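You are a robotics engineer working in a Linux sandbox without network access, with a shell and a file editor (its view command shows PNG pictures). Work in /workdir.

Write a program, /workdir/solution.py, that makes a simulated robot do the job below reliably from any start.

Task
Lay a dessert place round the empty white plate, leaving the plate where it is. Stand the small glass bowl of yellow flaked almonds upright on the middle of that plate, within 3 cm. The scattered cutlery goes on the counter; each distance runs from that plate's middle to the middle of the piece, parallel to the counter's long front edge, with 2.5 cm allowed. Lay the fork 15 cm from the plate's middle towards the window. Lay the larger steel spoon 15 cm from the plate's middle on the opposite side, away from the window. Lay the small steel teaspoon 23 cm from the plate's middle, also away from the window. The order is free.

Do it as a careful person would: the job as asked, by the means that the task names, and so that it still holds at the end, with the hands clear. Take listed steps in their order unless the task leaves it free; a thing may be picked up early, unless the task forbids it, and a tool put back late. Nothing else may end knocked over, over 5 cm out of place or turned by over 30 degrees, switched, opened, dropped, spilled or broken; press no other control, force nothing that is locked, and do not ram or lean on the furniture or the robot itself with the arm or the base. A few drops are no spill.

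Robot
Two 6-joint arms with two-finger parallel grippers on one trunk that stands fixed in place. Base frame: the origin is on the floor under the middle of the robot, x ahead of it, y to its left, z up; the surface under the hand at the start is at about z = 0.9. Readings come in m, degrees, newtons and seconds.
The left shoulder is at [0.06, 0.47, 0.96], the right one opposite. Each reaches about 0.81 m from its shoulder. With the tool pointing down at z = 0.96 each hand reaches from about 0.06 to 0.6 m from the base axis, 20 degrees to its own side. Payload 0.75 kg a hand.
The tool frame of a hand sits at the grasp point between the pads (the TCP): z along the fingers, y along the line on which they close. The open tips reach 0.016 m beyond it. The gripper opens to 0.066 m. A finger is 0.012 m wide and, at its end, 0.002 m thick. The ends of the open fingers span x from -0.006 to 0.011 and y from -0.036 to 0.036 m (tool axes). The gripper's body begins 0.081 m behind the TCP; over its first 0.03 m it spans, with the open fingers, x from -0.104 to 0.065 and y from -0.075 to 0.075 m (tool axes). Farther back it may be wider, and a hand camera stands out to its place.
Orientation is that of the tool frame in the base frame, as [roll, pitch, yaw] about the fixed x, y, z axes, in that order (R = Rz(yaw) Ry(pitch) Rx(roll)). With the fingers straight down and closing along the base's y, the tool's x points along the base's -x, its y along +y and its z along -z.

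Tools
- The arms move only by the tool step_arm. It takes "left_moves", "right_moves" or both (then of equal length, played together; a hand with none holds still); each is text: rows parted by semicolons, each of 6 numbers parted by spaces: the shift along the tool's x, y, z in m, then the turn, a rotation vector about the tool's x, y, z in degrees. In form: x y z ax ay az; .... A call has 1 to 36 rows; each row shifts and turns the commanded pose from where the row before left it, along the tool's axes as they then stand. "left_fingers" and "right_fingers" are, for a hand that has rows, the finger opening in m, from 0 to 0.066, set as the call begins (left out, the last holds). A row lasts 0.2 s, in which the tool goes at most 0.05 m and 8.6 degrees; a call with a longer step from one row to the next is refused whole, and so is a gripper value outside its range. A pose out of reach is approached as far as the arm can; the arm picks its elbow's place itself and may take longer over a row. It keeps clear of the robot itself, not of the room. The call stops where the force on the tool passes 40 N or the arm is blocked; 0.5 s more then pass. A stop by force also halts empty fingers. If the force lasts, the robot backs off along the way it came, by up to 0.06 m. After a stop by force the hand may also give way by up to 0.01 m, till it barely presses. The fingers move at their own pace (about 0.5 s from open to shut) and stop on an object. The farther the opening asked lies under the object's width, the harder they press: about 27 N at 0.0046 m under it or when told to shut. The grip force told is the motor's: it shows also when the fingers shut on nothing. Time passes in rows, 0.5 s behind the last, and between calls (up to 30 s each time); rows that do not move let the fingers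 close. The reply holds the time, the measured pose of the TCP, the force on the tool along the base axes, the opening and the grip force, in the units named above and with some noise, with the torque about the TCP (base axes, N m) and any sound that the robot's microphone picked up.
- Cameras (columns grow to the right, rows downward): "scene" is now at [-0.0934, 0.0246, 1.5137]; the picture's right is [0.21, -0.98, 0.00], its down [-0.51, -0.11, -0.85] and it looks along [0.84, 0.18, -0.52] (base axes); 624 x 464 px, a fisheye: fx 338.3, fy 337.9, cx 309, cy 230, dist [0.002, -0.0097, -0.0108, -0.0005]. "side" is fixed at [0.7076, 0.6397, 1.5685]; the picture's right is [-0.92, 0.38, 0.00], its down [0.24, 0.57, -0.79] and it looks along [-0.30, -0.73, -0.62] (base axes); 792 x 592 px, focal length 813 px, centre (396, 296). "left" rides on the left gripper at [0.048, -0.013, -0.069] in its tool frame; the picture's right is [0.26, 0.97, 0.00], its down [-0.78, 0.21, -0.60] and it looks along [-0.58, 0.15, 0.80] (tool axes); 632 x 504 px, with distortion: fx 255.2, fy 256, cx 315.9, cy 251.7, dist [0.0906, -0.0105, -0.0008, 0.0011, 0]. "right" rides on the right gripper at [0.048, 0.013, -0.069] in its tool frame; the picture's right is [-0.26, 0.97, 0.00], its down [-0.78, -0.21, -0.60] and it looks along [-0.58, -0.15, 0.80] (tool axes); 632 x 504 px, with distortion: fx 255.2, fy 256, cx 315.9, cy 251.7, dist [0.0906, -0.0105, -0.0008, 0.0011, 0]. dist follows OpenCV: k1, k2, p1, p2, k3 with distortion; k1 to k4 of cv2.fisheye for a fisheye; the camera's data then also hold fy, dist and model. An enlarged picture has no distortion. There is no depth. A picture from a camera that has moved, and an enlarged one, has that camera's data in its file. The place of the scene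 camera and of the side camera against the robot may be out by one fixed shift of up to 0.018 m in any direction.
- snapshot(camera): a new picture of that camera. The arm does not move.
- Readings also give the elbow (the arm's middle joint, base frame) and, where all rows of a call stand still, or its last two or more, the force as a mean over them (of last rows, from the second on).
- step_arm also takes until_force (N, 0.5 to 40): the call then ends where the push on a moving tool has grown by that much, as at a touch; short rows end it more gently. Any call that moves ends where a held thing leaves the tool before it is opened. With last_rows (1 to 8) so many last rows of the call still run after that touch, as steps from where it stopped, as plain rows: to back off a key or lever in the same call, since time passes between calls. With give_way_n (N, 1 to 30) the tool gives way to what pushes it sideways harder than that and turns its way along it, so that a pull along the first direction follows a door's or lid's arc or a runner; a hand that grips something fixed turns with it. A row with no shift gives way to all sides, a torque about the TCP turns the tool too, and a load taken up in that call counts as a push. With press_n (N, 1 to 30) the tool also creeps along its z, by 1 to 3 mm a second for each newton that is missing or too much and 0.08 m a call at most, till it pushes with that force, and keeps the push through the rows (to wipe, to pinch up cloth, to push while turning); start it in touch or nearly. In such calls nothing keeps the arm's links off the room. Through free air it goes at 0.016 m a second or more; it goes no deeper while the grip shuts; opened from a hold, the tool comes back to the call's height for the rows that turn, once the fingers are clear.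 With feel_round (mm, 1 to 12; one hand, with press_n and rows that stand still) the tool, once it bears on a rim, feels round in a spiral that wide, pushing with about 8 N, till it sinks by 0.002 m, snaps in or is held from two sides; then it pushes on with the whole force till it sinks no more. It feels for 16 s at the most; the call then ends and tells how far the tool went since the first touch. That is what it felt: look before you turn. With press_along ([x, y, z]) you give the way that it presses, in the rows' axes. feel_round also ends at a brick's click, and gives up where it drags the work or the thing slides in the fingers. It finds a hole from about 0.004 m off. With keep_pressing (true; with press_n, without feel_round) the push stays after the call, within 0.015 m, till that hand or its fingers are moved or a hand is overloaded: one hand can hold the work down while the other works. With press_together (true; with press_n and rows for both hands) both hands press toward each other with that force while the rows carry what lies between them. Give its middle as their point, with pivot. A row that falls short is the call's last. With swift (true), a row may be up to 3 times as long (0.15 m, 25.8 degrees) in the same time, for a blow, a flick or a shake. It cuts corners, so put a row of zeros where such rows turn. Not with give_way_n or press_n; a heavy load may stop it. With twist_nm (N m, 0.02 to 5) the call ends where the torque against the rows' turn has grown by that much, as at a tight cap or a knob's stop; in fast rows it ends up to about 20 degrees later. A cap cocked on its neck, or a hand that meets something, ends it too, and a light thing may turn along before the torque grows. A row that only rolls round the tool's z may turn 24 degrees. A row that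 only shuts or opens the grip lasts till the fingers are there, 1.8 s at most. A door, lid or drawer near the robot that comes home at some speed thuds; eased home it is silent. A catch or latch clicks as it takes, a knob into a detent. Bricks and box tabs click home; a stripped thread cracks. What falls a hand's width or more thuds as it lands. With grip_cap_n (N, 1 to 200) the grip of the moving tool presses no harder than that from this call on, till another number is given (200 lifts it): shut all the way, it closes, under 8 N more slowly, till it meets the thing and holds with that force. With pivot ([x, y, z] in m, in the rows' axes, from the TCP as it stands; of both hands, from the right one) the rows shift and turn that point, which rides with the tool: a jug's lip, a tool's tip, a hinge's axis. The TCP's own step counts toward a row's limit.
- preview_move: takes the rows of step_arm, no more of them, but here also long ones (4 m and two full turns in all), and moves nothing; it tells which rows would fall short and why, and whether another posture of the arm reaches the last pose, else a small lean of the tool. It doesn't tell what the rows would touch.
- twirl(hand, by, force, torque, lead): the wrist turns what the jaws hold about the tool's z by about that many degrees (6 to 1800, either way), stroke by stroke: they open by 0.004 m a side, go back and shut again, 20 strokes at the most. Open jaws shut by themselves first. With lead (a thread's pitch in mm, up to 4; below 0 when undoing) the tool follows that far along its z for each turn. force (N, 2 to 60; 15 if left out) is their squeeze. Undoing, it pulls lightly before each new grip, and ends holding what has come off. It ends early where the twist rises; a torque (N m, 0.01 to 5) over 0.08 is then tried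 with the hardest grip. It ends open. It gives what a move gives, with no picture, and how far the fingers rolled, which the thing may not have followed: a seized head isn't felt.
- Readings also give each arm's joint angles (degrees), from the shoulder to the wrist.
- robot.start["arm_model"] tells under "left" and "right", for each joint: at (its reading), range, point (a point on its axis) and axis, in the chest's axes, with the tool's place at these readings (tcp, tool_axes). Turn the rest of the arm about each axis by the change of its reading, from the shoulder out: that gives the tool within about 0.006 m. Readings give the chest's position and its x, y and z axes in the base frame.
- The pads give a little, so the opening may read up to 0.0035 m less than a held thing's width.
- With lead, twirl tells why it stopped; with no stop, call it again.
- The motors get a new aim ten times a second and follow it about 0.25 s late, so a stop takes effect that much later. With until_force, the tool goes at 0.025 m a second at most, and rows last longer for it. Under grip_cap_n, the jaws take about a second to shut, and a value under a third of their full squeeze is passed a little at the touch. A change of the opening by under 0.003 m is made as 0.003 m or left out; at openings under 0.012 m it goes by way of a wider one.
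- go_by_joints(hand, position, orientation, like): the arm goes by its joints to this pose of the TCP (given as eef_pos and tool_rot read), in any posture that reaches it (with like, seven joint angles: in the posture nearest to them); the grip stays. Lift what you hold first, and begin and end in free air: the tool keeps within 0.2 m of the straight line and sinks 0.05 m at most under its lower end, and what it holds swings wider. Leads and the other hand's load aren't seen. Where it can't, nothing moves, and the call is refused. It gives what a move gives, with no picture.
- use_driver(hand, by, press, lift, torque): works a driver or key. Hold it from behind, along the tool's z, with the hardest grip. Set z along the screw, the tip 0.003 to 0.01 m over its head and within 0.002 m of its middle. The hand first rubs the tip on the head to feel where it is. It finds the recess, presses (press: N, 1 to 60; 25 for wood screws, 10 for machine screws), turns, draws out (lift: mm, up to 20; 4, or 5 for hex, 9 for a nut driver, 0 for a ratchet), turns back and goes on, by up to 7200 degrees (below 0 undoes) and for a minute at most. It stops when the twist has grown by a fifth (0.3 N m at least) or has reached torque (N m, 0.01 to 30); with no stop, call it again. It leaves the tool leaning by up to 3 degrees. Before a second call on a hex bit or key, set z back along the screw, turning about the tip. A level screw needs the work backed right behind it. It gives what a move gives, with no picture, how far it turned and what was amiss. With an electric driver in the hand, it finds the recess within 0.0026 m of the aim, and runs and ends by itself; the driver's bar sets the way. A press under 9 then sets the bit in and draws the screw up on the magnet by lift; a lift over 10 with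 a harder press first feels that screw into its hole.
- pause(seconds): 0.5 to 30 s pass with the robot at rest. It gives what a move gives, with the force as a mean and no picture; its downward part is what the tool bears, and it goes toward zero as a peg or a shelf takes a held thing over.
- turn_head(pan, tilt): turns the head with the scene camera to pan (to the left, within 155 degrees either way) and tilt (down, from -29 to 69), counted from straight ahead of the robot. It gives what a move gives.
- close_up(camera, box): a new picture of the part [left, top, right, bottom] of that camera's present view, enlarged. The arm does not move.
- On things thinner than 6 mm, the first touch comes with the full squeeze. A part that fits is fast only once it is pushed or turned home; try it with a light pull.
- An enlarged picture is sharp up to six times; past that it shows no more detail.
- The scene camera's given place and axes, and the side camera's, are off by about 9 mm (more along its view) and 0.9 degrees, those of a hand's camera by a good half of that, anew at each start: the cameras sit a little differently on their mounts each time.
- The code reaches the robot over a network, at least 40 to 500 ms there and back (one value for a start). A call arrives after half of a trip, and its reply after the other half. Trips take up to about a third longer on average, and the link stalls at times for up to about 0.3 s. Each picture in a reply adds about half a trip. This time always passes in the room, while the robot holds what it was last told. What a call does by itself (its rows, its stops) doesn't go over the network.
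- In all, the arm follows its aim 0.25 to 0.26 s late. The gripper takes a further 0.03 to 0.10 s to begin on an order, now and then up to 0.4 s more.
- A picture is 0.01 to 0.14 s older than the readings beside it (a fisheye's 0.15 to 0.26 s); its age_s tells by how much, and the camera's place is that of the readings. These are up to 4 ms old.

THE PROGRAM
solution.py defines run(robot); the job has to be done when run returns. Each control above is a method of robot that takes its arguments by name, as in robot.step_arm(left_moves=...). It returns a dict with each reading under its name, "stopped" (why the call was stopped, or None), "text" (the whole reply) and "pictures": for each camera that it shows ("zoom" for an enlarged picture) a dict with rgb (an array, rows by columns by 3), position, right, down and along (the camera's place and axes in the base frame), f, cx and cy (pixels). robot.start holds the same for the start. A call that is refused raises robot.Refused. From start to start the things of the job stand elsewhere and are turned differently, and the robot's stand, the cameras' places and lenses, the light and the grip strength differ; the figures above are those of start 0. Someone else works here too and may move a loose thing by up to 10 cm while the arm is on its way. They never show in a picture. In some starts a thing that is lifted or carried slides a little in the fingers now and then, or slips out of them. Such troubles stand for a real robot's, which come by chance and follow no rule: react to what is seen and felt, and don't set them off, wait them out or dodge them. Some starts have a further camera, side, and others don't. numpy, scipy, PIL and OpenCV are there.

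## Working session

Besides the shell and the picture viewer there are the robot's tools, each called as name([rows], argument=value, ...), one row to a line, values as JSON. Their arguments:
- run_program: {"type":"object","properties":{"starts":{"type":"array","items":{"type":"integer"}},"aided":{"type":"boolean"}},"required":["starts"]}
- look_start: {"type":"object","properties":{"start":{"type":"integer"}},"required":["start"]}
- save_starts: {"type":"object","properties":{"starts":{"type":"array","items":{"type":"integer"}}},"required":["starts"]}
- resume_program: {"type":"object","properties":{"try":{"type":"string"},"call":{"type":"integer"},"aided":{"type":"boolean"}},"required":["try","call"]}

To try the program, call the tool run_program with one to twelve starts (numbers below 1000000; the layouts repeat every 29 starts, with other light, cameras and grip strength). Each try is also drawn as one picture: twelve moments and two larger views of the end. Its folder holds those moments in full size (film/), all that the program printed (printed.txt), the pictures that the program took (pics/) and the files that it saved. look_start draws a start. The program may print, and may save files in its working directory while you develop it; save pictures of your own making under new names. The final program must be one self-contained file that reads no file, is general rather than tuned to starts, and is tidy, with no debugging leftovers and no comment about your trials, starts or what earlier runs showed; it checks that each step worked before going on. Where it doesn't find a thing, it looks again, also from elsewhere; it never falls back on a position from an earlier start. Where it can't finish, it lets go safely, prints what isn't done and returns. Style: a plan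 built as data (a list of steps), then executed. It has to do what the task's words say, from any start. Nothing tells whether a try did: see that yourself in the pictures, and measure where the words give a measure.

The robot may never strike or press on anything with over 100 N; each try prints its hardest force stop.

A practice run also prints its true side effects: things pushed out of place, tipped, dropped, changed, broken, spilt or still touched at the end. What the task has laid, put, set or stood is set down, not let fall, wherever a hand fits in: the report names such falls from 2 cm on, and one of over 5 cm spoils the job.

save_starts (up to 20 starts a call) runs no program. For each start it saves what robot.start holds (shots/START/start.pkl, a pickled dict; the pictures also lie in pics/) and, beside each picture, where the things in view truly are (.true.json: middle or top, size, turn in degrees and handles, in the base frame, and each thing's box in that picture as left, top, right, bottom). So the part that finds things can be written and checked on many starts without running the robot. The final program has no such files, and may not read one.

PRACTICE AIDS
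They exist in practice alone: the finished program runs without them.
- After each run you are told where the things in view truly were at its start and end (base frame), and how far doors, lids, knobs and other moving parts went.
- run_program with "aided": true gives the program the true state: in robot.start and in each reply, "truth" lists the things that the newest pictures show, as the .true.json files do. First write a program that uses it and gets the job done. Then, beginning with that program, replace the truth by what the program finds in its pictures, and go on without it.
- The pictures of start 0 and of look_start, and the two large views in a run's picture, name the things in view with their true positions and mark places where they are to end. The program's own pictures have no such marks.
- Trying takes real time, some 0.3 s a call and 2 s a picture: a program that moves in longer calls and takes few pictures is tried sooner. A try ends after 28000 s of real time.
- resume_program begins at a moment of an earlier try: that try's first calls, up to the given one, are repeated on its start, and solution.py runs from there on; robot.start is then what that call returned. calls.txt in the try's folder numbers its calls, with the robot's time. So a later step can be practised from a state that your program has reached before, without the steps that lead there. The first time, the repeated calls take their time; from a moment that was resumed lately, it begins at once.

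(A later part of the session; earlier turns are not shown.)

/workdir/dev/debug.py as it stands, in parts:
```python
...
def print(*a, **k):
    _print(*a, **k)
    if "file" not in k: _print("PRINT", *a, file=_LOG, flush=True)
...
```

run_program(starts=[109,110,111,112,113,115,117,119,120,121], aided=false)

```text
start 109: the program ran to its end; ended at 422 s after 273 calls; force stops 0; side effects: none; picture: runs/031_start109/film.png
truly, at the start (base frame, m): smoked glass bowl middle [0.689, -0.208, 0.926], turned -90.0 degrees; side plate middle [0.532, -0.041, 0.91], turned -90.0 degrees; fork middle [0.275, 0.066, 0.911], turned -75.0 degrees; kitchen counter top [0.685, -0.4, 0.9], turned -90.0 degrees; spoon middle [0.307, -0.195, 0.909], turned 70.0 degrees; teaspoon middle [0.477, -0.387, 0.907], turned -30.0 degrees
truly, at the end (base frame, m): smoked glass bowl middle [0.532, -0.042, 0.933], turned -43.0 degrees; side plate middle [0.532, -0.041, 0.91], turned -90.0 degrees; fork middle [0.532, 0.108, 0.911], turned 0.0 degrees; kitchen counter top [0.685, -0.4, 0.9], turned -90.0 degrees; spoon middle [0.534, -0.19, 0.909], turned -1.0 degrees; teaspoon middle [0.532, -0.269, 0.907], turned 0.0 degrees; top counter drawer middle [0.482, -0.4, 0.771], slid to 0.0 (shut 0.0, open 0.475); fluted glass bowl middle [0.659, -0.443, 0.928], turned -90.0 degrees
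truly, parts that move: top counter drawer slides from 0 (shut) to 475 (open) mm: 0 at the start, 0 to 0 on the way, 0 at the end; baking cupboard door turns from 0 (shut) to 108 (open) degrees: 0 at the start, 0 to 0 on the way, 0 at the end; second counter drawer slides from 0 (shut) to 475 (open) mm: 0 at the start, 0 to 0 on the way, 0 at the end
bowl: right hand, to x 0.533, y -0.042
fork: left hand, to x 0.533, y 0.108
spoon: right hand, to x 0.533, y -0.192
setback: the spoon is not where it was
spoon: right hand, to x 0.533, y -0.192
teaspoon: right hand, to x 0.533, y -0.272
done: the place is laid

start 110: the program ran to its end; ended at 434 s after 341 calls; force stops 0; side effects: none; picture: runs/031_start110/film.png
truly, at the start (base frame, m): smoked glass bowl middle [0.689, -0.258, 0.926], turned -90.0 degrees; side plate middle [0.535, 0.08, 0.91], turned -90.0 degrees; fork middle [0.271, 0.171, 0.911], turned -75.0 degrees; kitchen counter top [0.685, -0.45, 0.9], turned -90.0 degrees; spoon middle [0.29, -0.136, 0.909], turned 70.0 degrees; teaspoon middle [0.315, -0.328, 0.907], turned -30.0 degrees; whisk middle [0.575, -0.78, 0.927], turned 86.0 degrees; wooden spoon middle [0.517, -1.02, 0.908], turned 92.0 degrees
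truly, at the end (base frame, m): smoked glass bowl middle [0.536, 0.079, 0.933], turned -63.0 degrees; side plate middle [0.535, 0.08, 0.91], turned -90.0 degrees; fork middle [0.532, 0.229, 0.911], turned -1.0 degrees; kitchen counter top [0.685, -0.45, 0.9], turned -90.0 degrees; spoon middle [0.537, -0.067, 0.909], turned 0.0 degrees; teaspoon middle [0.534, -0.149, 0.907], turned 0.0 degrees; top counter drawer middle [0.482, -0.45, 0.771], slid to 0.0 (shut 0.0, open 0.475); fluted glass bowl middle [0.659, -0.493, 0.928], turned -90.0 degrees
truly, parts that move: top counter drawer slides from 0 (shut) to 475 (open) mm: 0 at the start, 0 to 0 on the way, 0 at the end; baking cupboard door turns from 0 (shut) to 108 (open) degrees: 0 at the start, 0 to 0 on the way, 0 at the end; second counter drawer slides from 0 (shut) to 475 (open) mm: 0 at the start, 0 to 0 on the way, 0 at the end
fork: left hand, to x 0.540, y 0.229
setback: the left arm stopped: stopped in row 2 (left hand): the held thing left the tool; the commanded pose is now the measured one
fork: left hand, to x 0.540, y 0.229
spoon: right hand, to x 0.538, y -0.071
bowl: right hand, to x 0.375, y -0.000
bowl: left hand, to x 0.539, y 0.079
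teaspoon: right hand, to x 0.537, y -0.151
done: the place is laid

start 111: the program ran to its end; ended at 324 s after 241 calls; force stops 0; side effects: none; picture: runs/031_start111/film.png
truly, at the start (base frame, m): smoked glass bowl middle [0.689, -0.308, 0.926], turned -90.0 degrees; side plate middle [0.568, -0.06, 0.91], turned -90.0 degrees; fork middle [0.336, 0.095, 0.911], turned -75.0 degrees; kitchen counter top [0.685, -0.5, 0.9], turned -90.0 degrees; spoon middle [0.287, -0.173, 0.909], turned 70.0 degrees; teaspoon middle [0.355, -0.452, 0.907], turned -30.0 degrees; banana middle [0.65, 0.52, 0.919], turned 0.0 degrees; window handle middle [0.524, 0.679, 1.447], turned to 0.0 degrees (shut 0.0, open 90.0)
truly, at the end (base frame, m): smoked glass bowl middle [0.57, -0.06, 0.933], turned -78.0 degrees; side plate middle [0.568, -0.06, 0.91], turned -90.0 degrees; fork middle [0.57, 0.09, 0.911], turned 0.0 degrees; kitchen counter top [0.685, -0.5, 0.9], turned -90.0 degrees; spoon middle [0.568, -0.211, 0.909], turned 0.0 degrees; teaspoon middle [0.569, -0.291, 0.907], turned 1.0 degrees; top counter drawer middle [0.482, -0.5, 0.771], slid to 0.0 (shut 0.0, open 0.475); window handle middle [0.524, 0.679, 1.447], turned to 0.0 degrees (shut 0.0, open 90.0)
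truly, parts that move: window handle turns from 0 (shut) to 90 (open) degrees: 0 at the start, 0 to 0 on the way, 0 at the end; top counter drawer slides from 0 (shut) to 475 (open) mm: 0 at the start, 0 to 0 on the way, 0 at the end; baking cupboard door turns from 0 (shut) to 108 (open) degrees: 0 at the start, 0 to 0 on the way, 0 at the end; second counter drawer slides from 0 (shut) to 475 (open) mm: 0 at the start, 0 to 0 on the way, 0 at the end
bowl: right hand, to x 0.568, y -0.058
fork: left hand, to x 0.568, y 0.092
spoon: right hand, to x 0.569, y -0.208
teaspoon: right hand, to x 0.569, y -0.288
done: the place is laid

start 112: the program ran to its end; ended at 412 s after 315 calls; force stops 0; side effects: none; picture: runs/031_start112/film.png
truly, at the start (base frame, m): smoked glass bowl middle [0.689, -0.308, 0.926], turned -90.0 degrees; side plate middle [0.579, 0.079, 0.91], turned -90.0 degrees; fork middle [0.313, 0.159, 0.911], turned -75.0 degrees; kitchen counter top [0.685, -0.5, 0.9], turned -90.0 degrees; spoon middle [0.338, -0.165, 0.909], turned 70.0 degrees; teaspoon middle [0.459, -0.344, 0.907], turned -30.0 degrees; whisk middle [0.575, -0.83, 0.927], turned 86.0 degrees
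truly, at the end (base frame, m): smoked glass bowl middle [0.582, 0.078, 0.933], turned -11.0 degrees; side plate middle [0.579, 0.079, 0.91], turned -90.0 degrees; fork middle [0.579, 0.227, 0.911], turned 0.0 degrees; kitchen counter top [0.685, -0.5, 0.9], turned -90.0 degrees; spoon middle [0.583, -0.067, 0.909], turned 3.0 degrees; teaspoon middle [0.579, -0.146, 0.907], turned 1.0 degrees; window handle middle [0.524, 0.679, 1.447], turned to 0.0 degrees (shut 0.0, open 90.0); top counter drawer middle [0.482, -0.5, 0.771], slid to 0.0 (shut 0.0, open 0.475); banana middle [0.65, 0.52, 0.919], turned 0.0 degrees
truly, parts that move: window handle turns from 0 (shut) to 90 (open) degrees: 0 at the start, 0 to 0 on the way, 0 at the end; top counter drawer slides from 0 (shut) to 475 (open) mm: 0 at the start, 0 to 0 on the way, 0 at the end; baking cupboard door turns from 0 (shut) to 108 (open) degrees: 0 at the start, 0 to 0 on the way, 0 at the end
fork: left hand, to x 0.583, y 0.239
bowl: right hand, to x 0.410, y 0.035
bowl: left hand, to x 0.584, y 0.089
spoon: right hand, to x 0.585, y -0.061
teaspoon: right hand, to x 0.586, y -0.141
done: the place is laid

start 113: the program ran to its end; ended at 284 s after 243 calls; force stops 0; side effects: none; picture: runs/031_start113/film.png
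truly, at the start (base frame, m): smoked glass bowl middle [0.689, -0.309, 0.926], turned -90.0 degrees; side plate middle [0.552, -0.075, 0.91], turned -90.0 degrees; fork middle [0.344, 0.027, 0.911], turned -75.0 degrees; kitchen counter top [0.685, -0.5, 0.9], turned -90.0 degrees; spoon middle [0.362, -0.276, 0.909], turned 70.0 degrees; teaspoon middle [0.503, -0.39, 0.907], turned -30.0 degrees; banana middle [0.65, 0.52, 0.919], turned 0.0 degrees; fluted glass bowl middle [0.658, -0.544, 0.928], turned -90.0 degrees; saffron box lid middle [0.697, -0.399, 0.93], turned -92.0 degrees; saffron box middle [0.696, -0.398, 0.925], turned -92.0 degrees; top counter drawer middle [0.482, -0.5, 0.771], slid to 0.0 (shut 0.0, open 0.475); apple middle [0.73, -0.453, 0.944], turned -90.0 degrees; grape middle [0.728, -0.362, 0.927], turned -90.0 degrees; grape middle [0.725, -0.415, 0.914], turned -90.0 degrees; grape middle [0.735, -0.384, 0.933], turned -90.0 degrees; grape middle [0.731, -0.381, 0.914], turned -90.0 degrees
truly, at the end (base frame, m): smoked glass bowl middle [0.554, -0.069, 0.933], turned -80.0 degrees; side plate middle [0.552, -0.075, 0.91], turned -90.0 degrees; fork middle [0.552, 0.074, 0.911], turned 2.0 degrees; kitchen counter top [0.685, -0.5, 0.9], turned -90.0 degrees; spoon middle [0.552, -0.224, 0.909], turned 1.0 degrees; teaspoon middle [0.553, -0.303, 0.907], turned 3.0 degrees; window handle middle [0.524, 0.678, 1.447], turned to 0.0 degrees (shut 0.0, open 90.0); banana middle [0.65, 0.52, 0.919], turned 0.0 degrees
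truly, parts that move: top counter drawer slides from 0 (shut) to 475 (open) mm: 0 at the start, 0 to 0 on the way, 0 at the end; baking cupboard door turns from 0 (shut) to 108 (open) degrees: 0 at the start, 0 to 0 on the way, 0 at the end; second counter drawer slides from 0 (shut) to 475 (open) mm: 0 at the start, 0 to 0 on the way, 0 at the end; window handle turns from 0 (shut) to 90 (open) degrees: 0 at the start, 0 to 0 on the way, 0 at the end
bowl: right hand, to x 0.553, y -0.073
fork: left hand, to x 0.552, y 0.077
spoon: right hand, to x 0.554, y -0.223
teaspoon: right hand, to x 0.555, y -0.303
done: the place is laid

start 115: the program ran to its end; ended at 434 s after 324 calls; force stops 0; side effects: none; picture: runs/031_start115/film.png
truly, at the start (base frame, m): smoked glass bowl middle [0.689, -0.258, 0.926], turned -90.0 degrees; side plate middle [0.56, 0.107, 0.91], turned -90.0 degrees; fork middle [0.34, 0.21, 0.911], turned -75.0 degrees; kitchen counter top [0.685, -0.45, 0.9], turned -90.0 degrees; spoon middle [0.41, -0.119, 0.909], turned 70.0 degrees; teaspoon middle [0.355, -0.346, 0.907], turned -30.0 degrees; whisk middle [0.575, -0.78, 0.927], turned 86.0 degrees; wooden spoon middle [0.517, -1.02, 0.908], turned 92.0 degrees; fluted glass bowl middle [0.7, -0.625, 0.928], turned -83.0 degrees
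truly, at the end (base frame, m): smoked glass bowl middle [0.569, 0.107, 0.933], turned -31.0 degrees; side plate middle [0.56, 0.107, 0.91], turned -90.0 degrees; fork middle [0.562, 0.256, 0.911], turned -1.0 degrees; kitchen counter top [0.685, -0.45, 0.9], turned -90.0 degrees; spoon middle [0.557, -0.039, 0.909], turned 1.0 degrees; teaspoon middle [0.562, -0.123, 0.907], turned 0.0 degrees; top counter drawer middle [0.482, -0.45, 0.771], slid to 0.0 (shut 0.0, open 0.475); fluted glass bowl middle [0.659, -0.493, 0.928], turned -90.0 degrees
truly, parts that move: top counter drawer slides from 0 (shut) to 475 (open) mm: 0 at the start, 0 to 0 on the way, 0 at the end; baking cupboard door turns from 0 (shut) to 108 (open) degrees: 0 at the start, 0 to 0 on the way, 0 at the end; second counter drawer slides from 0 (shut) to 475 (open) mm: 0 at the start, 0 to 0 on the way, 0 at the end
bowl: right hand, to x 0.340, y -0.000
bowl: left hand, to x 0.564, y 0.103
fork: left hand, to x 0.565, y 0.253
spoon: right hand, to x 0.563, y -0.047
teaspoon: right hand, to x 0.562, y -0.127
done: the place is laid

start 117: the program ran to its end; ended at 591 s after 330 calls; force stops 0; side effects: none; picture: runs/031_start117/film.png
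truly, at the start (base frame, m): smoked glass bowl middle [0.689, -0.208, 0.926], turned -90.0 degrees; side plate middle [0.547, 0.1, 0.91], turned -90.0 degrees; fork middle [0.305, 0.177, 0.911], turned -75.0 degrees; kitchen counter top [0.685, -0.4, 0.9], turned -90.0 degrees; spoon middle [0.318, -0.15, 0.909], turned 70.0 degrees; teaspoon middle [0.545, -0.321, 0.907], turned -30.0 degrees; whisk middle [0.575, -0.73, 0.927], turned 86.0 degrees; wooden spoon middle [0.517, -0.97, 0.908], turned 92.0 degrees
truly, at the end (base frame, m): smoked glass bowl middle [0.554, 0.103, 0.933], turned -60.0 degrees; side plate middle [0.547, 0.1, 0.91], turned -90.0 degrees; fork middle [0.548, 0.249, 0.911], turned -1.0 degrees; kitchen counter top [0.685, -0.4, 0.9], turned -90.0 degrees; spoon middle [0.555, -0.047, 0.909], turned 0.0 degrees; teaspoon middle [0.548, -0.127, 0.907], turned -1.0 degrees; fluted glass bowl middle [0.659, -0.443, 0.928], turned -90.0 degrees; top counter drawer middle [0.482, -0.4, 0.771], slid to 0.0 (shut 0.0, open 0.475)
truly, parts that move: top counter drawer slides from 0 (shut) to 475 (open) mm: 0 at the start, 0 to 0 on the way, 0 at the end; baking cupboard door turns from 0 (shut) to 108 (open) degrees: 0 at the start, 0 to 0 on the way, 0 at the end; second counter drawer slides from 0 (shut) to 475 (open) mm: 0 at the start, 0 to 0 on the way, 0 at the end
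fork: left hand, to x 0.550, y 0.251
setback: the fork is not where it was
bowl: right hand, to x 0.375, y 0.175
bowl: left hand, to x 0.551, y 0.101
fork: left hand, to x 0.550, y 0.251
teaspoon: right hand, to x 0.553, y -0.129
spoon: right hand, to x 0.552, y -0.049
done: the place is laid

start 119: the program ran to its end; ended at 516 s after 405 calls; force stops 0; side effects: none; picture: runs/031_start119/film.png
truly, at the start (base frame, m): smoked glass bowl middle [0.689, -0.108, 0.926], turned -90.0 degrees; side plate middle [0.548, 0.263, 0.91], turned -90.0 degrees; fork middle [0.354, 0.292, 0.911], turned -75.0 degrees; kitchen counter top [0.685, -0.3, 0.9], turned -90.0 degrees; spoon middle [0.317, 0.036, 0.909], turned 70.0 degrees; teaspoon middle [0.497, -0.237, 0.907], turned -30.0 degrees; whisk middle [0.575, -0.63, 0.927], turned 86.0 degrees; wooden spoon middle [0.517, -0.87, 0.908], turned 92.0 degrees; hob heat dial middle [0.669, -0.88, 0.937], turned to 210.0 degrees (shut 210.0, open 0.0); fluted glass bowl middle [0.7, -0.475, 0.928], turned -83.0 degrees
truly, at the end (base frame, m): smoked glass bowl middle [0.549, 0.259, 0.933], turned -48.0 degrees; side plate middle [0.548, 0.263, 0.91], turned -90.0 degrees; fork middle [0.548, 0.413, 0.911], turned 0.0 degrees; kitchen counter top [0.685, -0.3, 0.9], turned -90.0 degrees; spoon middle [0.55, 0.114, 0.909], turned 0.0 degrees; teaspoon middle [0.536, 0.028, 0.907], turned -1.0 degrees; whisk middle [0.575, -0.63, 0.927], turned 86.0 degrees
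truly, parts that move: hob heat dial turns from 210 (shut) to 0 (open) degrees: 210 at the start, 210 to 210 on the way, 210 at the end; baking cupboard door turns from 0 (shut) to 108 (open) degrees: 0 at the start, 0 to 0 on the way, 0 at the end; top counter drawer slides from 0 (shut) to 475 (open) mm: 0 at the start, 0 to 0 on the way, 0 at the end; second counter drawer slides from 0 (shut) to 475 (open) mm: 0 at the start, 0 to 0 on the way, 0 at the end
fork: left hand, to x 0.547, y 0.417
spoon: left hand, to x 0.547, y 0.117
teaspoon: right hand, to x 0.410, y -0.105
teaspoon: left hand, to x 0.547, y 0.037
bowl: right hand, to x 0.375, y 0.175
setback: the right arm stopped: stopped in row 3 (right hand): the held thing left the tool; the commanded pose is now the measured one
bowl: right hand, to x 0.375, y 0.140
bowl: left hand, to x 0.547, y 0.266
done: the place is laid

start 120: the program ran to its end; ended at 704 s after 467 calls; force stops 0; side effects: none; picture: runs/031_start120/film.png
truly, at the start (base frame, m): smoked glass bowl middle [0.689, -0.258, 0.926], turned -90.0 degrees; side plate middle [0.59, 0.146, 0.91], turned -90.0 degrees; fork middle [0.331, 0.143, 0.911], turned -75.0 degrees; kitchen counter top [0.685, -0.45, 0.9], turned -90.0 degrees; spoon middle [0.456, -0.199, 0.909], turned 70.0 degrees; teaspoon middle [0.325, -0.325, 0.907], turned -30.0 degrees; whisk middle [0.575, -0.78, 0.927], turned 86.0 degrees; wooden spoon middle [0.517, -1.02, 0.908], turned 92.0 degrees; fluted glass bowl middle [0.7, -0.625, 0.928], turned -83.0 degrees
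truly, at the end (base frame, m): smoked glass bowl middle [0.591, 0.143, 0.933], turned -80.0 degrees; side plate middle [0.59, 0.146, 0.91], turned -90.0 degrees; fork middle [0.588, 0.296, 0.911], turned 0.0 degrees; kitchen counter top [0.685, -0.45, 0.9], turned -90.0 degrees; spoon middle [0.593, 0.002, 0.909], turned 1.0 degrees; teaspoon middle [0.595, -0.082, 0.907], turned 0.0 degrees; top counter drawer middle [0.482, -0.45, 0.771], slid to 0.0 (shut 0.0, open 0.475); fluted glass bowl middle [0.659, -0.493, 0.928], turned -90.0 degrees
truly, parts that move: top counter drawer slides from 0 (shut) to 475 (open) mm: 0 at the start, 0 to 0 on the way, 0 at the end; baking cupboard door turns from 0 (shut) to 108 (open) degrees: 0 at the start, 0 to 0 on the way, 0 at the end; second counter drawer slides from 0 (shut) to 475 (open) mm: 0 at the start, 0 to 0 on the way, 0 at the end
bowl: right hand, to x 0.410, y -0.035
bowl: left hand, to x 0.592, y 0.149
setback: the left arm stopped: stopped in row 2 (left hand): the held thing left the tool; the commanded pose is now the measured one
bowl: left hand, to x 0.592, y 0.149
fork: left hand, to x 0.593, y 0.299
setback: the left arm stopped: stopped in row 2 (left hand): the held thing left the tool; the commanded pose is now the measured one
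fork: left hand, to x 0.593, y 0.299
setback: the left arm stopped: stopped in row 1 (left hand): the held thing left the tool; the commanded pose is now the measured one
fork: left hand, to x 0.593, y 0.299
teaspoon: right hand, to x 0.591, y -0.081
setback: the teaspoon is not where it was
teaspoon: right hand, to x 0.591, y -0.081
setback: the right arm stopped: stopped in row 1 (right hand): the held thing left the tool; the commanded pose is now the measured one
teaspoon: right hand, to x 0.591, y -0.081
spoon: right hand, to x 0.592, y -0.001
done: the place is laid

start 121: the program ran to its end; ended at 426 s after 316 calls; force stops 0; side effects: none; picture: runs/031_start121/film.png
truly, at the start (base frame, m): smoked glass bowl middle [0.689, -0.209, 0.926], turned -90.0 degrees; side plate middle [0.502, 0.113, 0.91], turned -90.0 degrees; fork middle [0.346, 0.16, 0.911], turned -75.0 degrees; kitchen counter top [0.685, -0.4, 0.9], turned -90.0 degrees; spoon middle [0.463, -0.116, 0.909], turned 70.0 degrees; teaspoon middle [0.427, -0.294, 0.907], turned -30.0 degrees; whisk middle [0.575, -0.73, 0.927], turned 86.0 degrees; wooden spoon middle [0.517, -0.97, 0.908], turned 92.0 degrees; fluted glass bowl middle [0.7, -0.575, 0.928], turned -83.0 degrees
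truly, at the end (base frame, m): smoked glass bowl middle [0.504, 0.116, 0.933], turned 11.0 degrees; side plate middle [0.502, 0.113, 0.91], turned -90.0 degrees; fork middle [0.501, 0.262, 0.911], turned 0.0 degrees; kitchen counter top [0.685, -0.4, 0.9], turned -90.0 degrees; spoon middle [0.503, -0.034, 0.909], turned 0.0 degrees; teaspoon middle [0.503, -0.115, 0.907], turned 1.0 degrees; top counter drawer middle [0.482, -0.4, 0.771], slid to 0.0 (shut 0.0, open 0.475); fluted glass bowl middle [0.659, -0.444, 0.928], turned -90.0 degrees
truly, parts that move: top counter drawer slides from 0 (shut) to 475 (open) mm: 0 at the start, 0 to 0 on the way, 0 at the end; baking cupboard door turns from 0 (shut) to 108 (open) degrees: 0 at the start, 0 to 0 on the way, 0 at the end; second counter drawer slides from 0 (shut) to 475 (open) mm: 0 at the start, 0 to 0 on the way, 0 at the end
bowl: right hand, to x 0.340, y -0.070
bowl: left hand, to x 0.499, y 0.115
fork: left hand, to x 0.499, y 0.265
spoon: right hand, to x 0.500, y -0.035
teaspoon: right hand, to x 0.500, y -0.115
done: the place is laid
```

```bash
cd /workdir; python3 - <<'E'
import numpy as np
R={109:((.532,-.041),(.532,-.041),(.532,-.042),(.532,.108),(.534,-.19),(.532,-.269)),
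110:((.535,.08),(.535,.08),(.536,.079),(.532,.229),(.537,-.067),(.534,-.149)),
111:((.568,-.06),(.568,-.06),(.57,-.06),(.57,.09),(.568,-.211),(.569,-.291)),
112:((.579,.079),(.579,.079),(.582,.078),(.579,.227),(.583,-.067),(.579,-.146)),
113:((.552,-.075),(.552,-.075),(.554,-.069),(.552,.074),(.552,-.224),(.553,-.303)),
115:((.56,.107),(.56,.107),(.569,.107),(.562,.256),(.557,-.039),(.562,-.123)),
117:((.547,.1),(.547,.1),(.554,.103),(.548,.249),(.555,-.047),(.548,-.127)),
119:((.548,.263),(.548,.263),(.549,.259),(.548,.413),(.55,.114),(.536,.028)),
120:((.59,.146),(.59,.146),(.591,.143),(.588,.296),(.593,.002),(.595,-.082)),
121:((.502,.113),(.502,.113),(.504,.116),(.501,.262),(.503,-.034),(.503,-.115))}
print("start plate bowl fork spoon tea (mm)")
for s,r in R.items():
    r=np.array(r); p=r[1]
    print(s,[round(1000*float(np.linalg.norm(x))) for x in (r[0]-p,r[2]-p,r[3]-p-(0,.15),r[4]-p+(0,.15),r[5]-p+(0,.23))])
E
ls runs/031_start120 runs/031_start120/film; grep -n -i -E "left the tool|thud|sound" runs/031_start1{10,19,20}/calls.txt | cut -c1-260 | head -20
```

```text
start plate bowl fork spoon tea (mm)
109 [0, 1, 1, 2, 2]
110 [0, 1, 3, 4, 1]
111 [0, 2, 2, 1, 1]
112 [0, 3, 2, 6, 5]
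113 [0, 6, 1, 1, 2]
115 [0, 9, 2, 5, 2]
117 [0, 8, 1, 9, 3]
119 [0, 4, 0, 2, 13]
120 [0, 3, 2, 7, 5]
121 [0, 4, 1, 3, 2]
runs/031_start120:
calls.txt
film
film.png
pics
printed.txt
solution.py

runs/031_start120/film:
00_0s.png
01_56s.png
02_72s.png
03_96s.png
04_127s.png
05_184s.png
06_216s.png
07_276s.png
08_371s.png
09_494s.png
10_588s.png
11_704s.png
```

View /workdir/runs/031_start120/film.png

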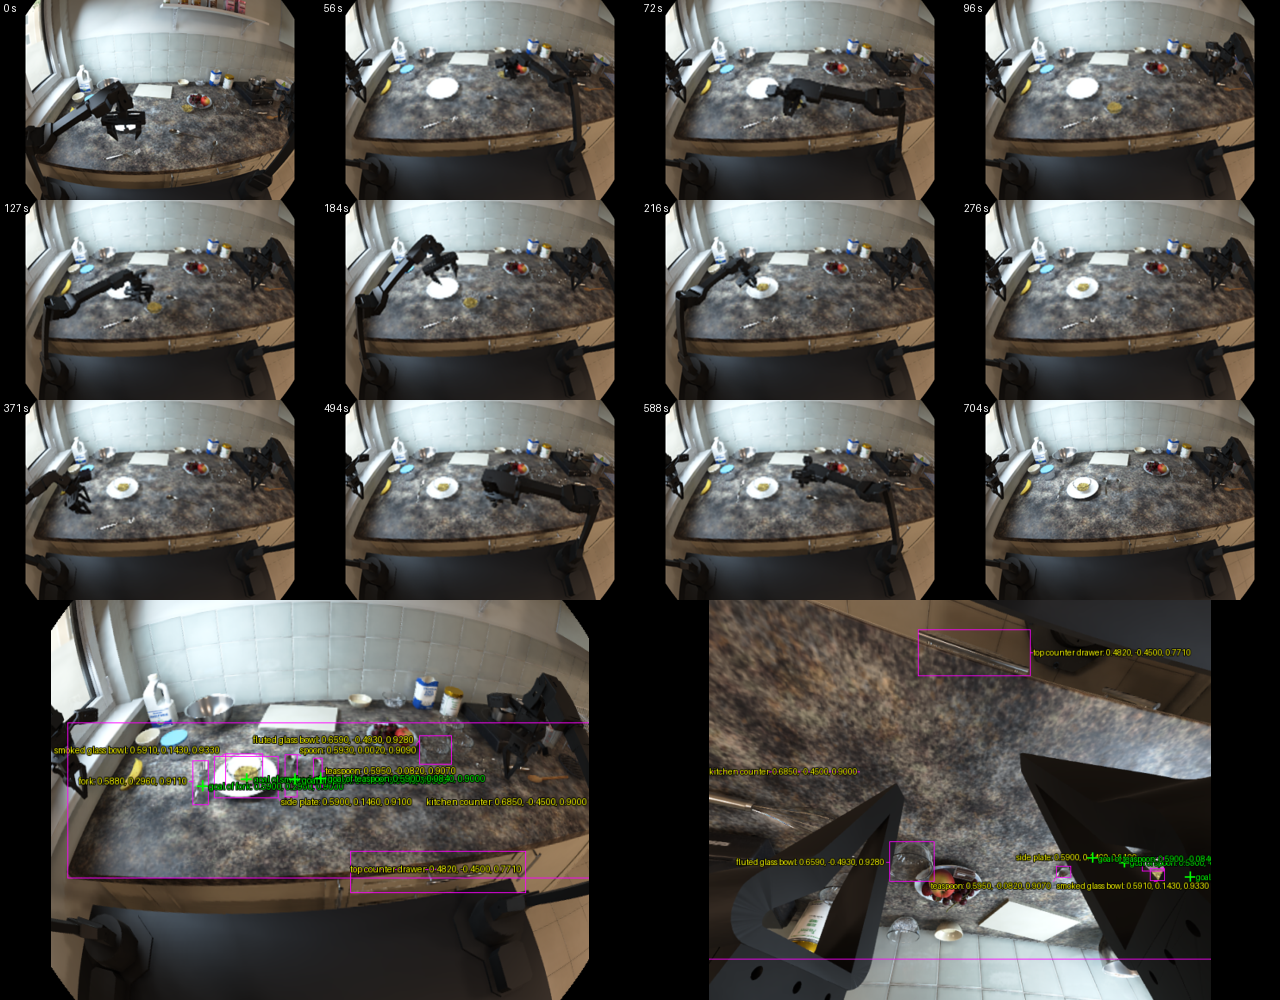

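View /workdir/runs/031_start119/film.png

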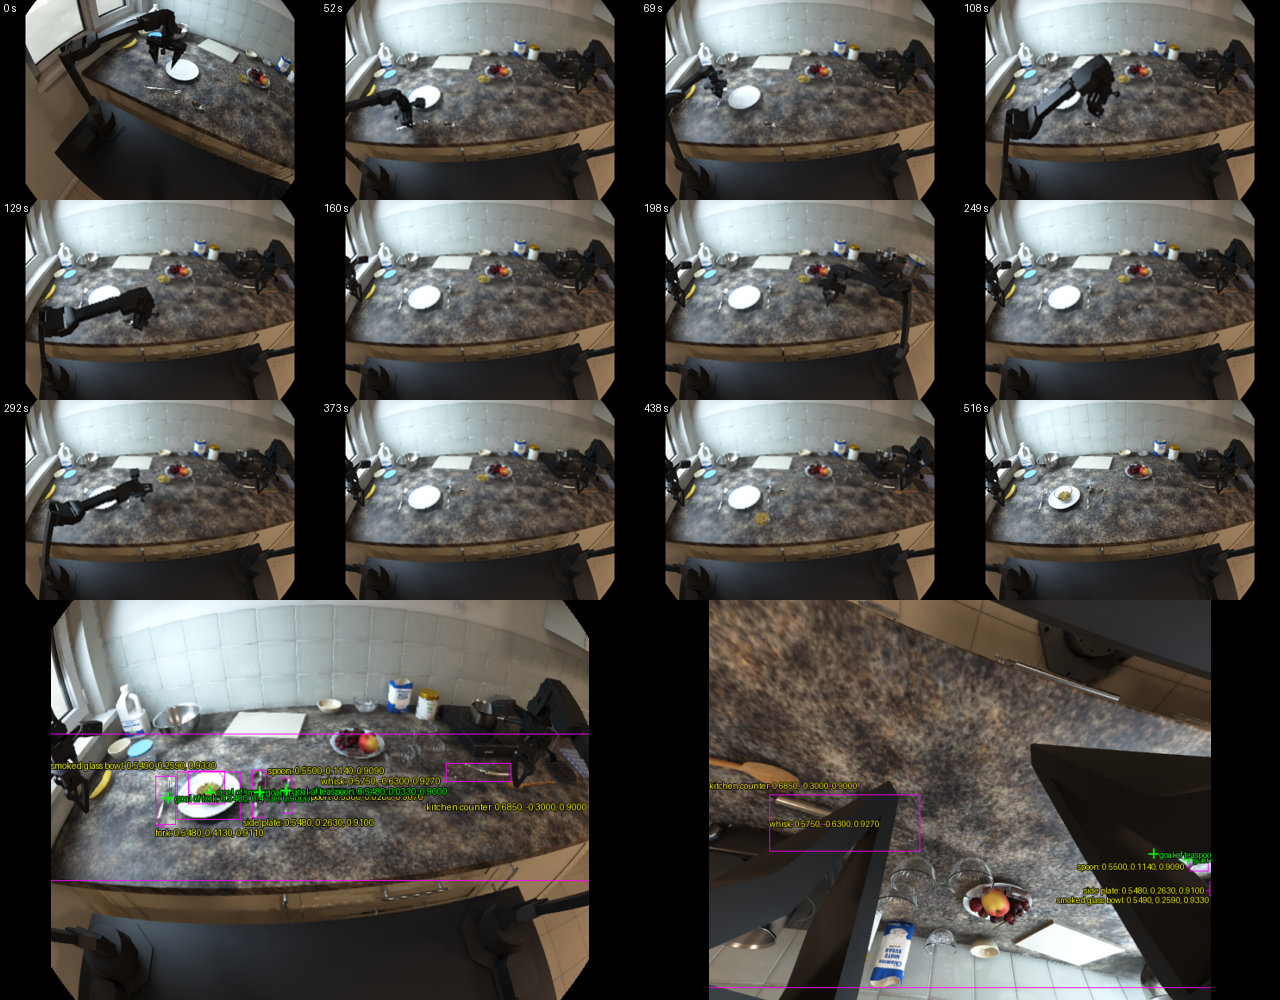

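run_program(starts=[124,125,127,128,130,131,133,134,135,136], aided=false)

```text
start 124: the program ran to its end; ended at 379 s after 299 calls; force stops 0; side effects: none; picture: runs/032_start124/film.png
truly, at the start (base frame, m): smoked glass bowl middle [0.689, -0.209, 0.926], turned -90.0 degrees; side plate middle [0.567, 0.083, 0.91], turned -90.0 degrees; fork middle [0.365, 0.269, 0.911], turned -75.0 degrees; kitchen counter top [0.685, -0.4, 0.9], turned -90.0 degrees; spoon middle [0.374, -0.234, 0.909], turned 70.0 degrees; teaspoon middle [0.524, -0.235, 0.907], turned -30.0 degrees; whisk middle [0.575, -0.73, 0.927], turned 86.0 degrees; wooden spoon middle [0.517, -0.97, 0.908], turned 92.0 degrees
truly, at the end (base frame, m): smoked glass bowl middle [0.571, 0.085, 0.933], turned -107.0 degrees; side plate middle [0.567, 0.083, 0.91], turned -90.0 degrees; fork middle [0.57, 0.233, 0.911], turned -1.0 degrees; kitchen counter top [0.685, -0.4, 0.9], turned -90.0 degrees; spoon middle [0.574, -0.067, 0.909], turned -1.0 degrees; teaspoon middle [0.571, -0.147, 0.907], turned -1.0 degrees; top counter drawer middle [0.482, -0.4, 0.771], slid to 0.0 (shut 0.0, open 0.475); fluted glass bowl middle [0.659, -0.444, 0.928], turned -90.0 degrees
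truly, parts that move: top counter drawer slides from 0 (shut) to 475 (open) mm: 0 at the start, 0 to 0 on the way, 0 at the end; baking cupboard door turns from 0 (shut) to 108 (open) degrees: 0 at the start, 0 to 0 on the way, 0 at the end; second counter drawer slides from 0 (shut) to 475 (open) mm: 0 at the start, 0 to 0 on the way, 0 at the end
bowl: right hand, to x 0.410, y -0.000
bowl: left hand, to x 0.572, y 0.086
fork: left hand, to x 0.573, y 0.236
spoon: right hand, to x 0.572, y -0.064
teaspoon: right hand, to x 0.572, y -0.144
done: the place is laid

start 125: the program ran to its end; ended at 445 s after 316 calls; force stops 0; side effects: none; picture: runs/032_start125/film.png
truly, at the start (base frame, m): smoked glass bowl middle [0.689, -0.309, 0.926], turned -90.0 degrees; side plate middle [0.563, 0.063, 0.91], turned -90.0 degrees; fork middle [0.343, 0.036, 0.911], turned -75.0 degrees; kitchen counter top [0.685, -0.5, 0.9], turned -90.0 degrees; spoon middle [0.306, -0.18, 0.909], turned 70.0 degrees; teaspoon middle [0.494, -0.477, 0.907], turned -30.0 degrees; whisk middle [0.575, -0.83, 0.927], turned 86.0 degrees; wooden spoon middle [0.517, -1.07, 0.908], turned 92.0 degrees
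truly, at the end (base frame, m): smoked glass bowl middle [0.566, 0.058, 0.933], turned 80.0 degrees; side plate middle [0.563, 0.063, 0.91], turned -90.0 degrees; fork middle [0.562, 0.214, 0.911], turned 0.0 degrees; kitchen counter top [0.685, -0.5, 0.9], turned -90.0 degrees; spoon middle [0.564, -0.081, 0.909], turned -3.0 degrees; teaspoon middle [0.566, -0.166, 0.907], turned -1.0 degrees; window handle middle [0.524, 0.678, 1.447], turned to 0.0 degrees (shut 0.0, open 90.0); top counter drawer middle [0.482, -0.5, 0.771], slid to 0.0 (shut 0.0, open 0.475)
truly, parts that move: window handle turns from 0 (shut) to 90 (open) degrees: 0 at the start, 0 to 0 on the way, 0 at the end; top counter drawer slides from 0 (shut) to 475 (open) mm: 0 at the start, 0 to 0 on the way, 0 at the end; baking cupboard door turns from 0 (shut) to 108 (open) degrees: 0 at the start, 0 to 0 on the way, 0 at the end
fork: left hand, to x 0.560, y 0.211
bowl: right hand, to x 0.375, y -0.000
bowl: left hand, to x 0.560, y 0.061
teaspoon: right hand, to x 0.560, y -0.169
spoon: right hand, to x 0.560, y -0.089
done: the place is laid

start 127: the program ran to its end; ended at 295 s after 246 calls; force stops 0; side effects: none; picture: runs/032_start127/film.png
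truly, at the start (base frame, m): smoked glass bowl middle [0.689, -0.208, 0.926], turned -90.0 degrees; side plate middle [0.517, -0.04, 0.91], turned -90.0 degrees; fork middle [0.351, 0.249, 0.911], turned -75.0 degrees; kitchen counter top [0.685, -0.4, 0.9], turned -90.0 degrees; spoon middle [0.341, -0.05, 0.909], turned 70.0 degrees; teaspoon middle [0.338, -0.315, 0.907], turned -30.0 degrees
truly, at the end (base frame, m): smoked glass bowl middle [0.521, -0.039, 0.933], turned -102.0 degrees; side plate middle [0.517, -0.04, 0.91], turned -90.0 degrees; fork middle [0.517, 0.109, 0.911], turned 0.0 degrees; kitchen counter top [0.685, -0.4, 0.9], turned -90.0 degrees; spoon middle [0.515, -0.19, 0.909], turned 2.0 degrees; teaspoon middle [0.517, -0.27, 0.907], turned 1.0 degrees
truly, parts that move: top counter drawer slides from 0 (shut) to 475 (open) mm: 0 at the start, 0 to 0 on the way, 0 at the end; baking cupboard door turns from 0 (shut) to 108 (open) degrees: 0 at the start, 0 to 0 on the way, 0 at the end; second counter drawer slides from 0 (shut) to 475 (open) mm: 0 at the start, 0 to 0 on the way, 0 at the end
bowl: right hand, to x 0.518, y -0.040
fork: left hand, to x 0.518, y 0.110
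spoon: right hand, to x 0.519, y -0.190
teaspoon: right hand, to x 0.519, y -0.270
done: the place is laid

start 128: the program ran to its end; ended at 427 s after 328 calls; force stops 0; side effects: none; picture: runs/032_start128/film.png
truly, at the start (base frame, m): smoked glass bowl middle [0.689, -0.159, 0.926], turned -90.0 degrees; side plate middle [0.533, 0.248, 0.91], turned -90.0 degrees; fork middle [0.335, 0.228, 0.911], turned -75.0 degrees; kitchen counter top [0.685, -0.35, 0.9], turned -90.0 degrees; spoon middle [0.279, 0.013, 0.909], turned 70.0 degrees; teaspoon middle [0.468, -0.301, 0.907], turned -30.0 degrees; whisk middle [0.575, -0.68, 0.927], turned 86.0 degrees; wooden spoon middle [0.517, -0.92, 0.908], turned 92.0 degrees; fluted glass bowl middle [0.7, -0.525, 0.928], turned -83.0 degrees; hob heat dial middle [0.668, -0.93, 0.937], turned to 210.0 degrees (shut 210.0, open 0.0); fluted glass bowl middle [0.659, -0.394, 0.928], turned -90.0 degrees
truly, at the end (base frame, m): smoked glass bowl middle [0.527, 0.245, 0.933], turned -23.0 degrees; side plate middle [0.533, 0.248, 0.91], turned -90.0 degrees; fork middle [0.532, 0.399, 0.911], turned 1.0 degrees; kitchen counter top [0.685, -0.35, 0.9], turned -90.0 degrees; spoon middle [0.534, 0.096, 0.909], turned 0.0 degrees; teaspoon middle [0.537, 0.019, 0.907], turned 0.0 degrees
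truly, parts that move: hob heat dial turns from 210 (shut) to 0 (open) degrees: 210 at the start, 210 to 210 on the way, 210 at the end; top counter drawer slides from 0 (shut) to 475 (open) mm: 0 at the start, 0 to 0 on the way, 0 at the end; baking cupboard door turns from 0 (shut) to 108 (open) degrees: 0 at the start, 0 to 0 on the way, 0 at the end; second counter drawer slides from 0 (shut) to 475 (open) mm: 0 at the start, 0 to 0 on the way, 0 at the end
bowl: right hand, to x 0.375, y -0.000
bowl: left hand, to x 0.532, y 0.246
fork: left hand, to x 0.533, y 0.396
spoon: left hand, to x 0.532, y 0.096
teaspoon: right hand, to x 0.532, y 0.016
done: the place is laid

start 130: the program ran to its end; ended at 455 s after 309 calls; force stops 0; side effects: none; picture: runs/032_start130/film.png
truly, at the start (base frame, m): smoked glass bowl middle [0.689, -0.309, 0.926], turned -90.0 degrees; side plate middle [0.537, 0.09, 0.91], turned -90.0 degrees; fork middle [0.368, 0.155, 0.911], turned -75.0 degrees; kitchen counter top [0.685, -0.5, 0.9], turned -90.0 degrees; spoon middle [0.37, -0.112, 0.909], turned 70.0 degrees; teaspoon middle [0.485, -0.463, 0.907], turned -30.0 degrees; whisk middle [0.575, -0.83, 0.927], turned 86.0 degrees
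truly, at the end (base frame, m): smoked glass bowl middle [0.537, 0.09, 0.933], turned -99.0 degrees; side plate middle [0.537, 0.09, 0.91], turned -90.0 degrees; fork middle [0.537, 0.241, 0.911], turned 1.0 degrees; kitchen counter top [0.685, -0.5, 0.9], turned -90.0 degrees; spoon middle [0.539, -0.059, 0.909], turned 0.0 degrees; teaspoon middle [0.538, -0.139, 0.907], turned -1.0 degrees; window handle middle [0.524, 0.678, 1.447], turned to 0.0 degrees (shut 0.0, open 90.0); top counter drawer middle [0.482, -0.5, 0.771], slid to 0.0 (shut 0.0, open 0.475)
truly, parts that move: window handle turns from 0 (shut) to 90 (open) degrees: 0 at the start, 0 to 0 on the way, 0 at the end; top counter drawer slides from 0 (shut) to 475 (open) mm: 0 at the start, 0 to 0 on the way, 0 at the end; baking cupboard door turns from 0 (shut) to 108 (open) degrees: 0 at the start, 0 to 0 on the way, 0 at the end
fork: left hand, to x 0.542, y 0.239
bowl: right hand, to x 0.340, y 0.070
bowl: left hand, to x 0.541, y 0.089
spoon: right hand, to x 0.540, y -0.061
teaspoon: right hand, to x 0.540, y -0.141
done: the place is laid

start 131: the program ran to its end; ended at 396 s after 327 calls; force stops 0; side effects: none; picture: runs/032_start131/film.png
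truly, at the start (base frame, m): smoked glass bowl middle [0.689, -0.209, 0.926], turned -90.0 degrees; side plate middle [0.549, 0.121, 0.91], turned -90.0 degrees; fork middle [0.352, 0.199, 0.911], turned -75.0 degrees; kitchen counter top [0.685, -0.4, 0.9], turned -90.0 degrees; spoon middle [0.331, -0.082, 0.909], turned 70.0 degrees; teaspoon middle [0.41, -0.334, 0.907], turned -30.0 degrees; whisk middle [0.575, -0.73, 0.927], turned 86.0 degrees; wooden spoon middle [0.517, -0.97, 0.908], turned 92.0 degrees; fluted glass bowl middle [0.7, -0.575, 0.928], turned -83.0 degrees
truly, at the end (base frame, m): smoked glass bowl middle [0.548, 0.117, 0.933], turned -37.0 degrees; side plate middle [0.549, 0.121, 0.91], turned -90.0 degrees; fork middle [0.549, 0.271, 0.911], turned 1.0 degrees; kitchen counter top [0.685, -0.4, 0.9], turned -90.0 degrees; spoon middle [0.553, -0.021, 0.909], turned 1.0 degrees; teaspoon middle [0.551, -0.107, 0.907], turned 0.0 degrees; top counter drawer middle [0.482, -0.4, 0.771], slid to 0.0 (shut 0.0, open 0.475)
truly, parts that move: top counter drawer slides from 0 (shut) to 475 (open) mm: 0 at the start, 0 to 0 on the way, 0 at the end; baking cupboard door turns from 0 (shut) to 108 (open) degrees: 0 at the start, 0 to 0 on the way, 0 at the end; second counter drawer slides from 0 (shut) to 475 (open) mm: 0 at the start, 0 to 0 on the way, 0 at the end
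bowl: right hand, to x 0.410, y -0.140
bowl: left hand, to x 0.551, y 0.120
fork: left hand, to x 0.552, y 0.270
teaspoon: right hand, to x 0.550, y -0.110
spoon: right hand, to x 0.551, y -0.030
done: the place is laid

start 133: the program ran to its end; ended at 487 s after 319 calls; force stops 0; side effects: none; picture: runs/032_start133/film.png
truly, at the start (base frame, m): smoked glass bowl middle [0.689, -0.309, 0.926], turned -90.0 degrees; side plate middle [0.59, 0.069, 0.91], turned -90.0 degrees; fork middle [0.373, 0.028, 0.911], turned -75.0 degrees; kitchen counter top [0.685, -0.5, 0.9], turned -90.0 degrees; spoon middle [0.309, -0.185, 0.909], turned 70.0 degrees; teaspoon middle [0.394, -0.491, 0.907], turned -30.0 degrees
truly, at the end (base frame, m): smoked glass bowl middle [0.6, 0.066, 0.933], turned -16.0 degrees; side plate middle [0.59, 0.069, 0.91], turned -90.0 degrees; fork middle [0.594, 0.218, 0.911], turned 0.0 degrees; kitchen counter top [0.685, -0.5, 0.9], turned -90.0 degrees; spoon middle [0.593, -0.078, 0.909], turned 1.0 degrees; teaspoon middle [0.592, -0.158, 0.907], turned 0.0 degrees; window handle middle [0.524, 0.678, 1.447], turned to 0.0 degrees (shut 0.0, open 90.0); top counter drawer middle [0.482, -0.5, 0.771], slid to 0.0 (shut 0.0, open 0.475)
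truly, parts that move: window handle turns from 0 (shut) to 90 (open) degrees: 0 at the start, 0 to 0 on the way, 0 at the end; top counter drawer slides from 0 (shut) to 475 (open) mm: 0 at the start, 0 to 0 on the way, 0 at the end; baking cupboard door turns from 0 (shut) to 108 (open) degrees: 0 at the start, 0 to 0 on the way, 0 at the end; second counter drawer slides from 0 (shut) to 475 (open) mm: 0 at the start, 0 to 0 on the way, 0 at the end
fork: left hand, to x 0.597, y 0.217
bowl: right hand, to x 0.410, y -0.035
bowl: left hand, to x 0.596, y 0.067
spoon: right hand, to x 0.595, y -0.083
teaspoon: right hand, to x 0.595, y -0.163
done: the place is laid

start 134: the program ran to its end; ended at 371 s after 251 calls; force stops 0; side effects: none; picture: runs/032_start134/film.png
truly, at the start (base frame, m): smoked glass bowl middle [0.689, -0.309, 0.926], turned -90.0 degrees; side plate middle [0.546, 0.047, 0.91], turned -90.0 degrees; fork middle [0.281, 0.174, 0.911], turned -75.0 degrees; kitchen counter top [0.685, -0.5, 0.9], turned -90.0 degrees; spoon middle [0.284, -0.181, 0.909], turned 70.0 degrees; teaspoon middle [0.502, -0.436, 0.907], turned -30.0 degrees; whisk middle [0.575, -0.83, 0.927], turned 86.0 degrees; wooden spoon middle [0.517, -1.07, 0.908], turned 92.0 degrees
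truly, at the end (base frame, m): smoked glass bowl middle [0.547, 0.045, 0.933], turned -24.0 degrees; side plate middle [0.546, 0.047, 0.91], turned -90.0 degrees; fork middle [0.547, 0.195, 0.911], turned 0.0 degrees; kitchen counter top [0.685, -0.5, 0.9], turned -90.0 degrees; spoon middle [0.551, -0.101, 0.909], turned 0.0 degrees; teaspoon middle [0.546, -0.182, 0.907], turned 0.0 degrees; top counter drawer middle [0.482, -0.5, 0.771], slid to 0.0 (shut 0.0, open 0.475); window handle middle [0.524, 0.678, 1.447], turned to 0.0 degrees (shut 0.0, open 90.0)
truly, parts that move: window handle turns from 0 (shut) to 90 (open) degrees: 0 at the start, 0 to 0 on the way, 0 at the end; top counter drawer slides from 0 (shut) to 475 (open) mm: 0 at the start, 0 to 0 on the way, 0 at the end; baking cupboard door turns from 0 (shut) to 108 (open) degrees: 0 at the start, 0 to 0 on the way, 0 at the end
bowl: right hand, to x 0.550, y 0.047
fork: left hand, to x 0.550, y 0.197
teaspoon: right hand, to x 0.550, y -0.183
spoon: right hand, to x 0.550, y -0.103
done: the place is laid

start 135: the program ran to its end; ended at 375 s after 307 calls; force stops 0; side effects: none; picture: runs/032_start135/film.png
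truly, at the start (base frame, m): smoked glass bowl middle [0.689, -0.258, 0.926], turned -90.0 degrees; side plate middle [0.574, 0.07, 0.91], turned -90.0 degrees; fork middle [0.316, 0.023, 0.911], turned -75.0 degrees; kitchen counter top [0.685, -0.45, 0.9], turned -90.0 degrees; spoon middle [0.288, -0.21, 0.909], turned 70.0 degrees; teaspoon middle [0.489, -0.35, 0.907], turned -30.0 degrees; whisk middle [0.575, -0.78, 0.927], turned 86.0 degrees; wooden spoon middle [0.517, -1.02, 0.908], turned 92.0 degrees
truly, at the end (base frame, m): smoked glass bowl middle [0.575, 0.068, 0.933], turned -77.0 degrees; side plate middle [0.574, 0.07, 0.91], turned -90.0 degrees; fork middle [0.574, 0.22, 0.911], turned 0.0 degrees; kitchen counter top [0.685, -0.45, 0.9], turned -90.0 degrees; spoon middle [0.578, -0.076, 0.909], turned 1.0 degrees; teaspoon middle [0.577, -0.156, 0.907], turned 1.0 degrees; top counter drawer middle [0.482, -0.45, 0.771], slid to 0.0 (shut 0.0, open 0.475); fluted glass bowl middle [0.659, -0.493, 0.928], turned -90.0 degrees
truly, parts that move: top counter drawer slides from 0 (shut) to 475 (open) mm: 0 at the start, 0 to 0 on the way, 0 at the end; baking cupboard door turns from 0 (shut) to 108 (open) degrees: 0 at the start, 0 to 0 on the way, 0 at the end; second counter drawer slides from 0 (shut) to 475 (open) mm: 0 at the start, 0 to 0 on the way, 0 at the end
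bowl: right hand, to x 0.375, y 0.140
bowl: left hand, to x 0.577, y 0.074
fork: left hand, to x 0.578, y 0.224
spoon: right hand, to x 0.577, y -0.076
teaspoon: right hand, to x 0.576, y -0.156
done: the place is laid

start 136: the program ran to its end; ended at 402 s after 251 calls; force stops 0; side effects: none; picture: runs/032_start136/film.png
truly, at the start (base frame, m): smoked glass bowl middle [0.689, -0.309, 0.926], turned -90.0 degrees; side plate middle [0.584, -0.058, 0.91], turned -90.0 degrees; fork middle [0.282, 0.157, 0.911], turned -75.0 degrees; kitchen counter top [0.685, -0.5, 0.9], turned -90.0 degrees; spoon middle [0.296, -0.162, 0.909], turned 70.0 degrees; teaspoon middle [0.539, -0.402, 0.907], turned -30.0 degrees
truly, at the end (base frame, m): smoked glass bowl middle [0.591, -0.056, 0.933], turned -45.0 degrees; side plate middle [0.584, -0.058, 0.91], turned -90.0 degrees; fork middle [0.585, 0.09, 0.911], turned -2.0 degrees; kitchen counter top [0.685, -0.5, 0.9], turned -90.0 degrees; spoon middle [0.587, -0.206, 0.909], turned -1.0 degrees; teaspoon middle [0.586, -0.286, 0.907], turned 0.0 degrees; window handle middle [0.524, 0.678, 1.447], turned to 0.0 degrees (shut 0.0, open 90.0); top counter drawer middle [0.482, -0.5, 0.771], slid to 0.0 (shut 0.0, open 0.475)
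truly, parts that move: window handle turns from 0 (shut) to 90 (open) degrees: 0 at the start, 0 to 0 on the way, 0 at the end; top counter drawer slides from 0 (shut) to 475 (open) mm: 0 at the start, 0 to 0 on the way, 0 at the end; baking cupboard door turns from 0 (shut) to 108 (open) degrees: 0 at the start, 0 to 0 on the way, 0 at the end
bowl: right hand, to x 0.587, y -0.059
fork: left hand, to x 0.588, y 0.091
spoon: right hand, to x 0.586, y -0.209
teaspoon: right hand, to x 0.585, y -0.289
done: the place is laid
```

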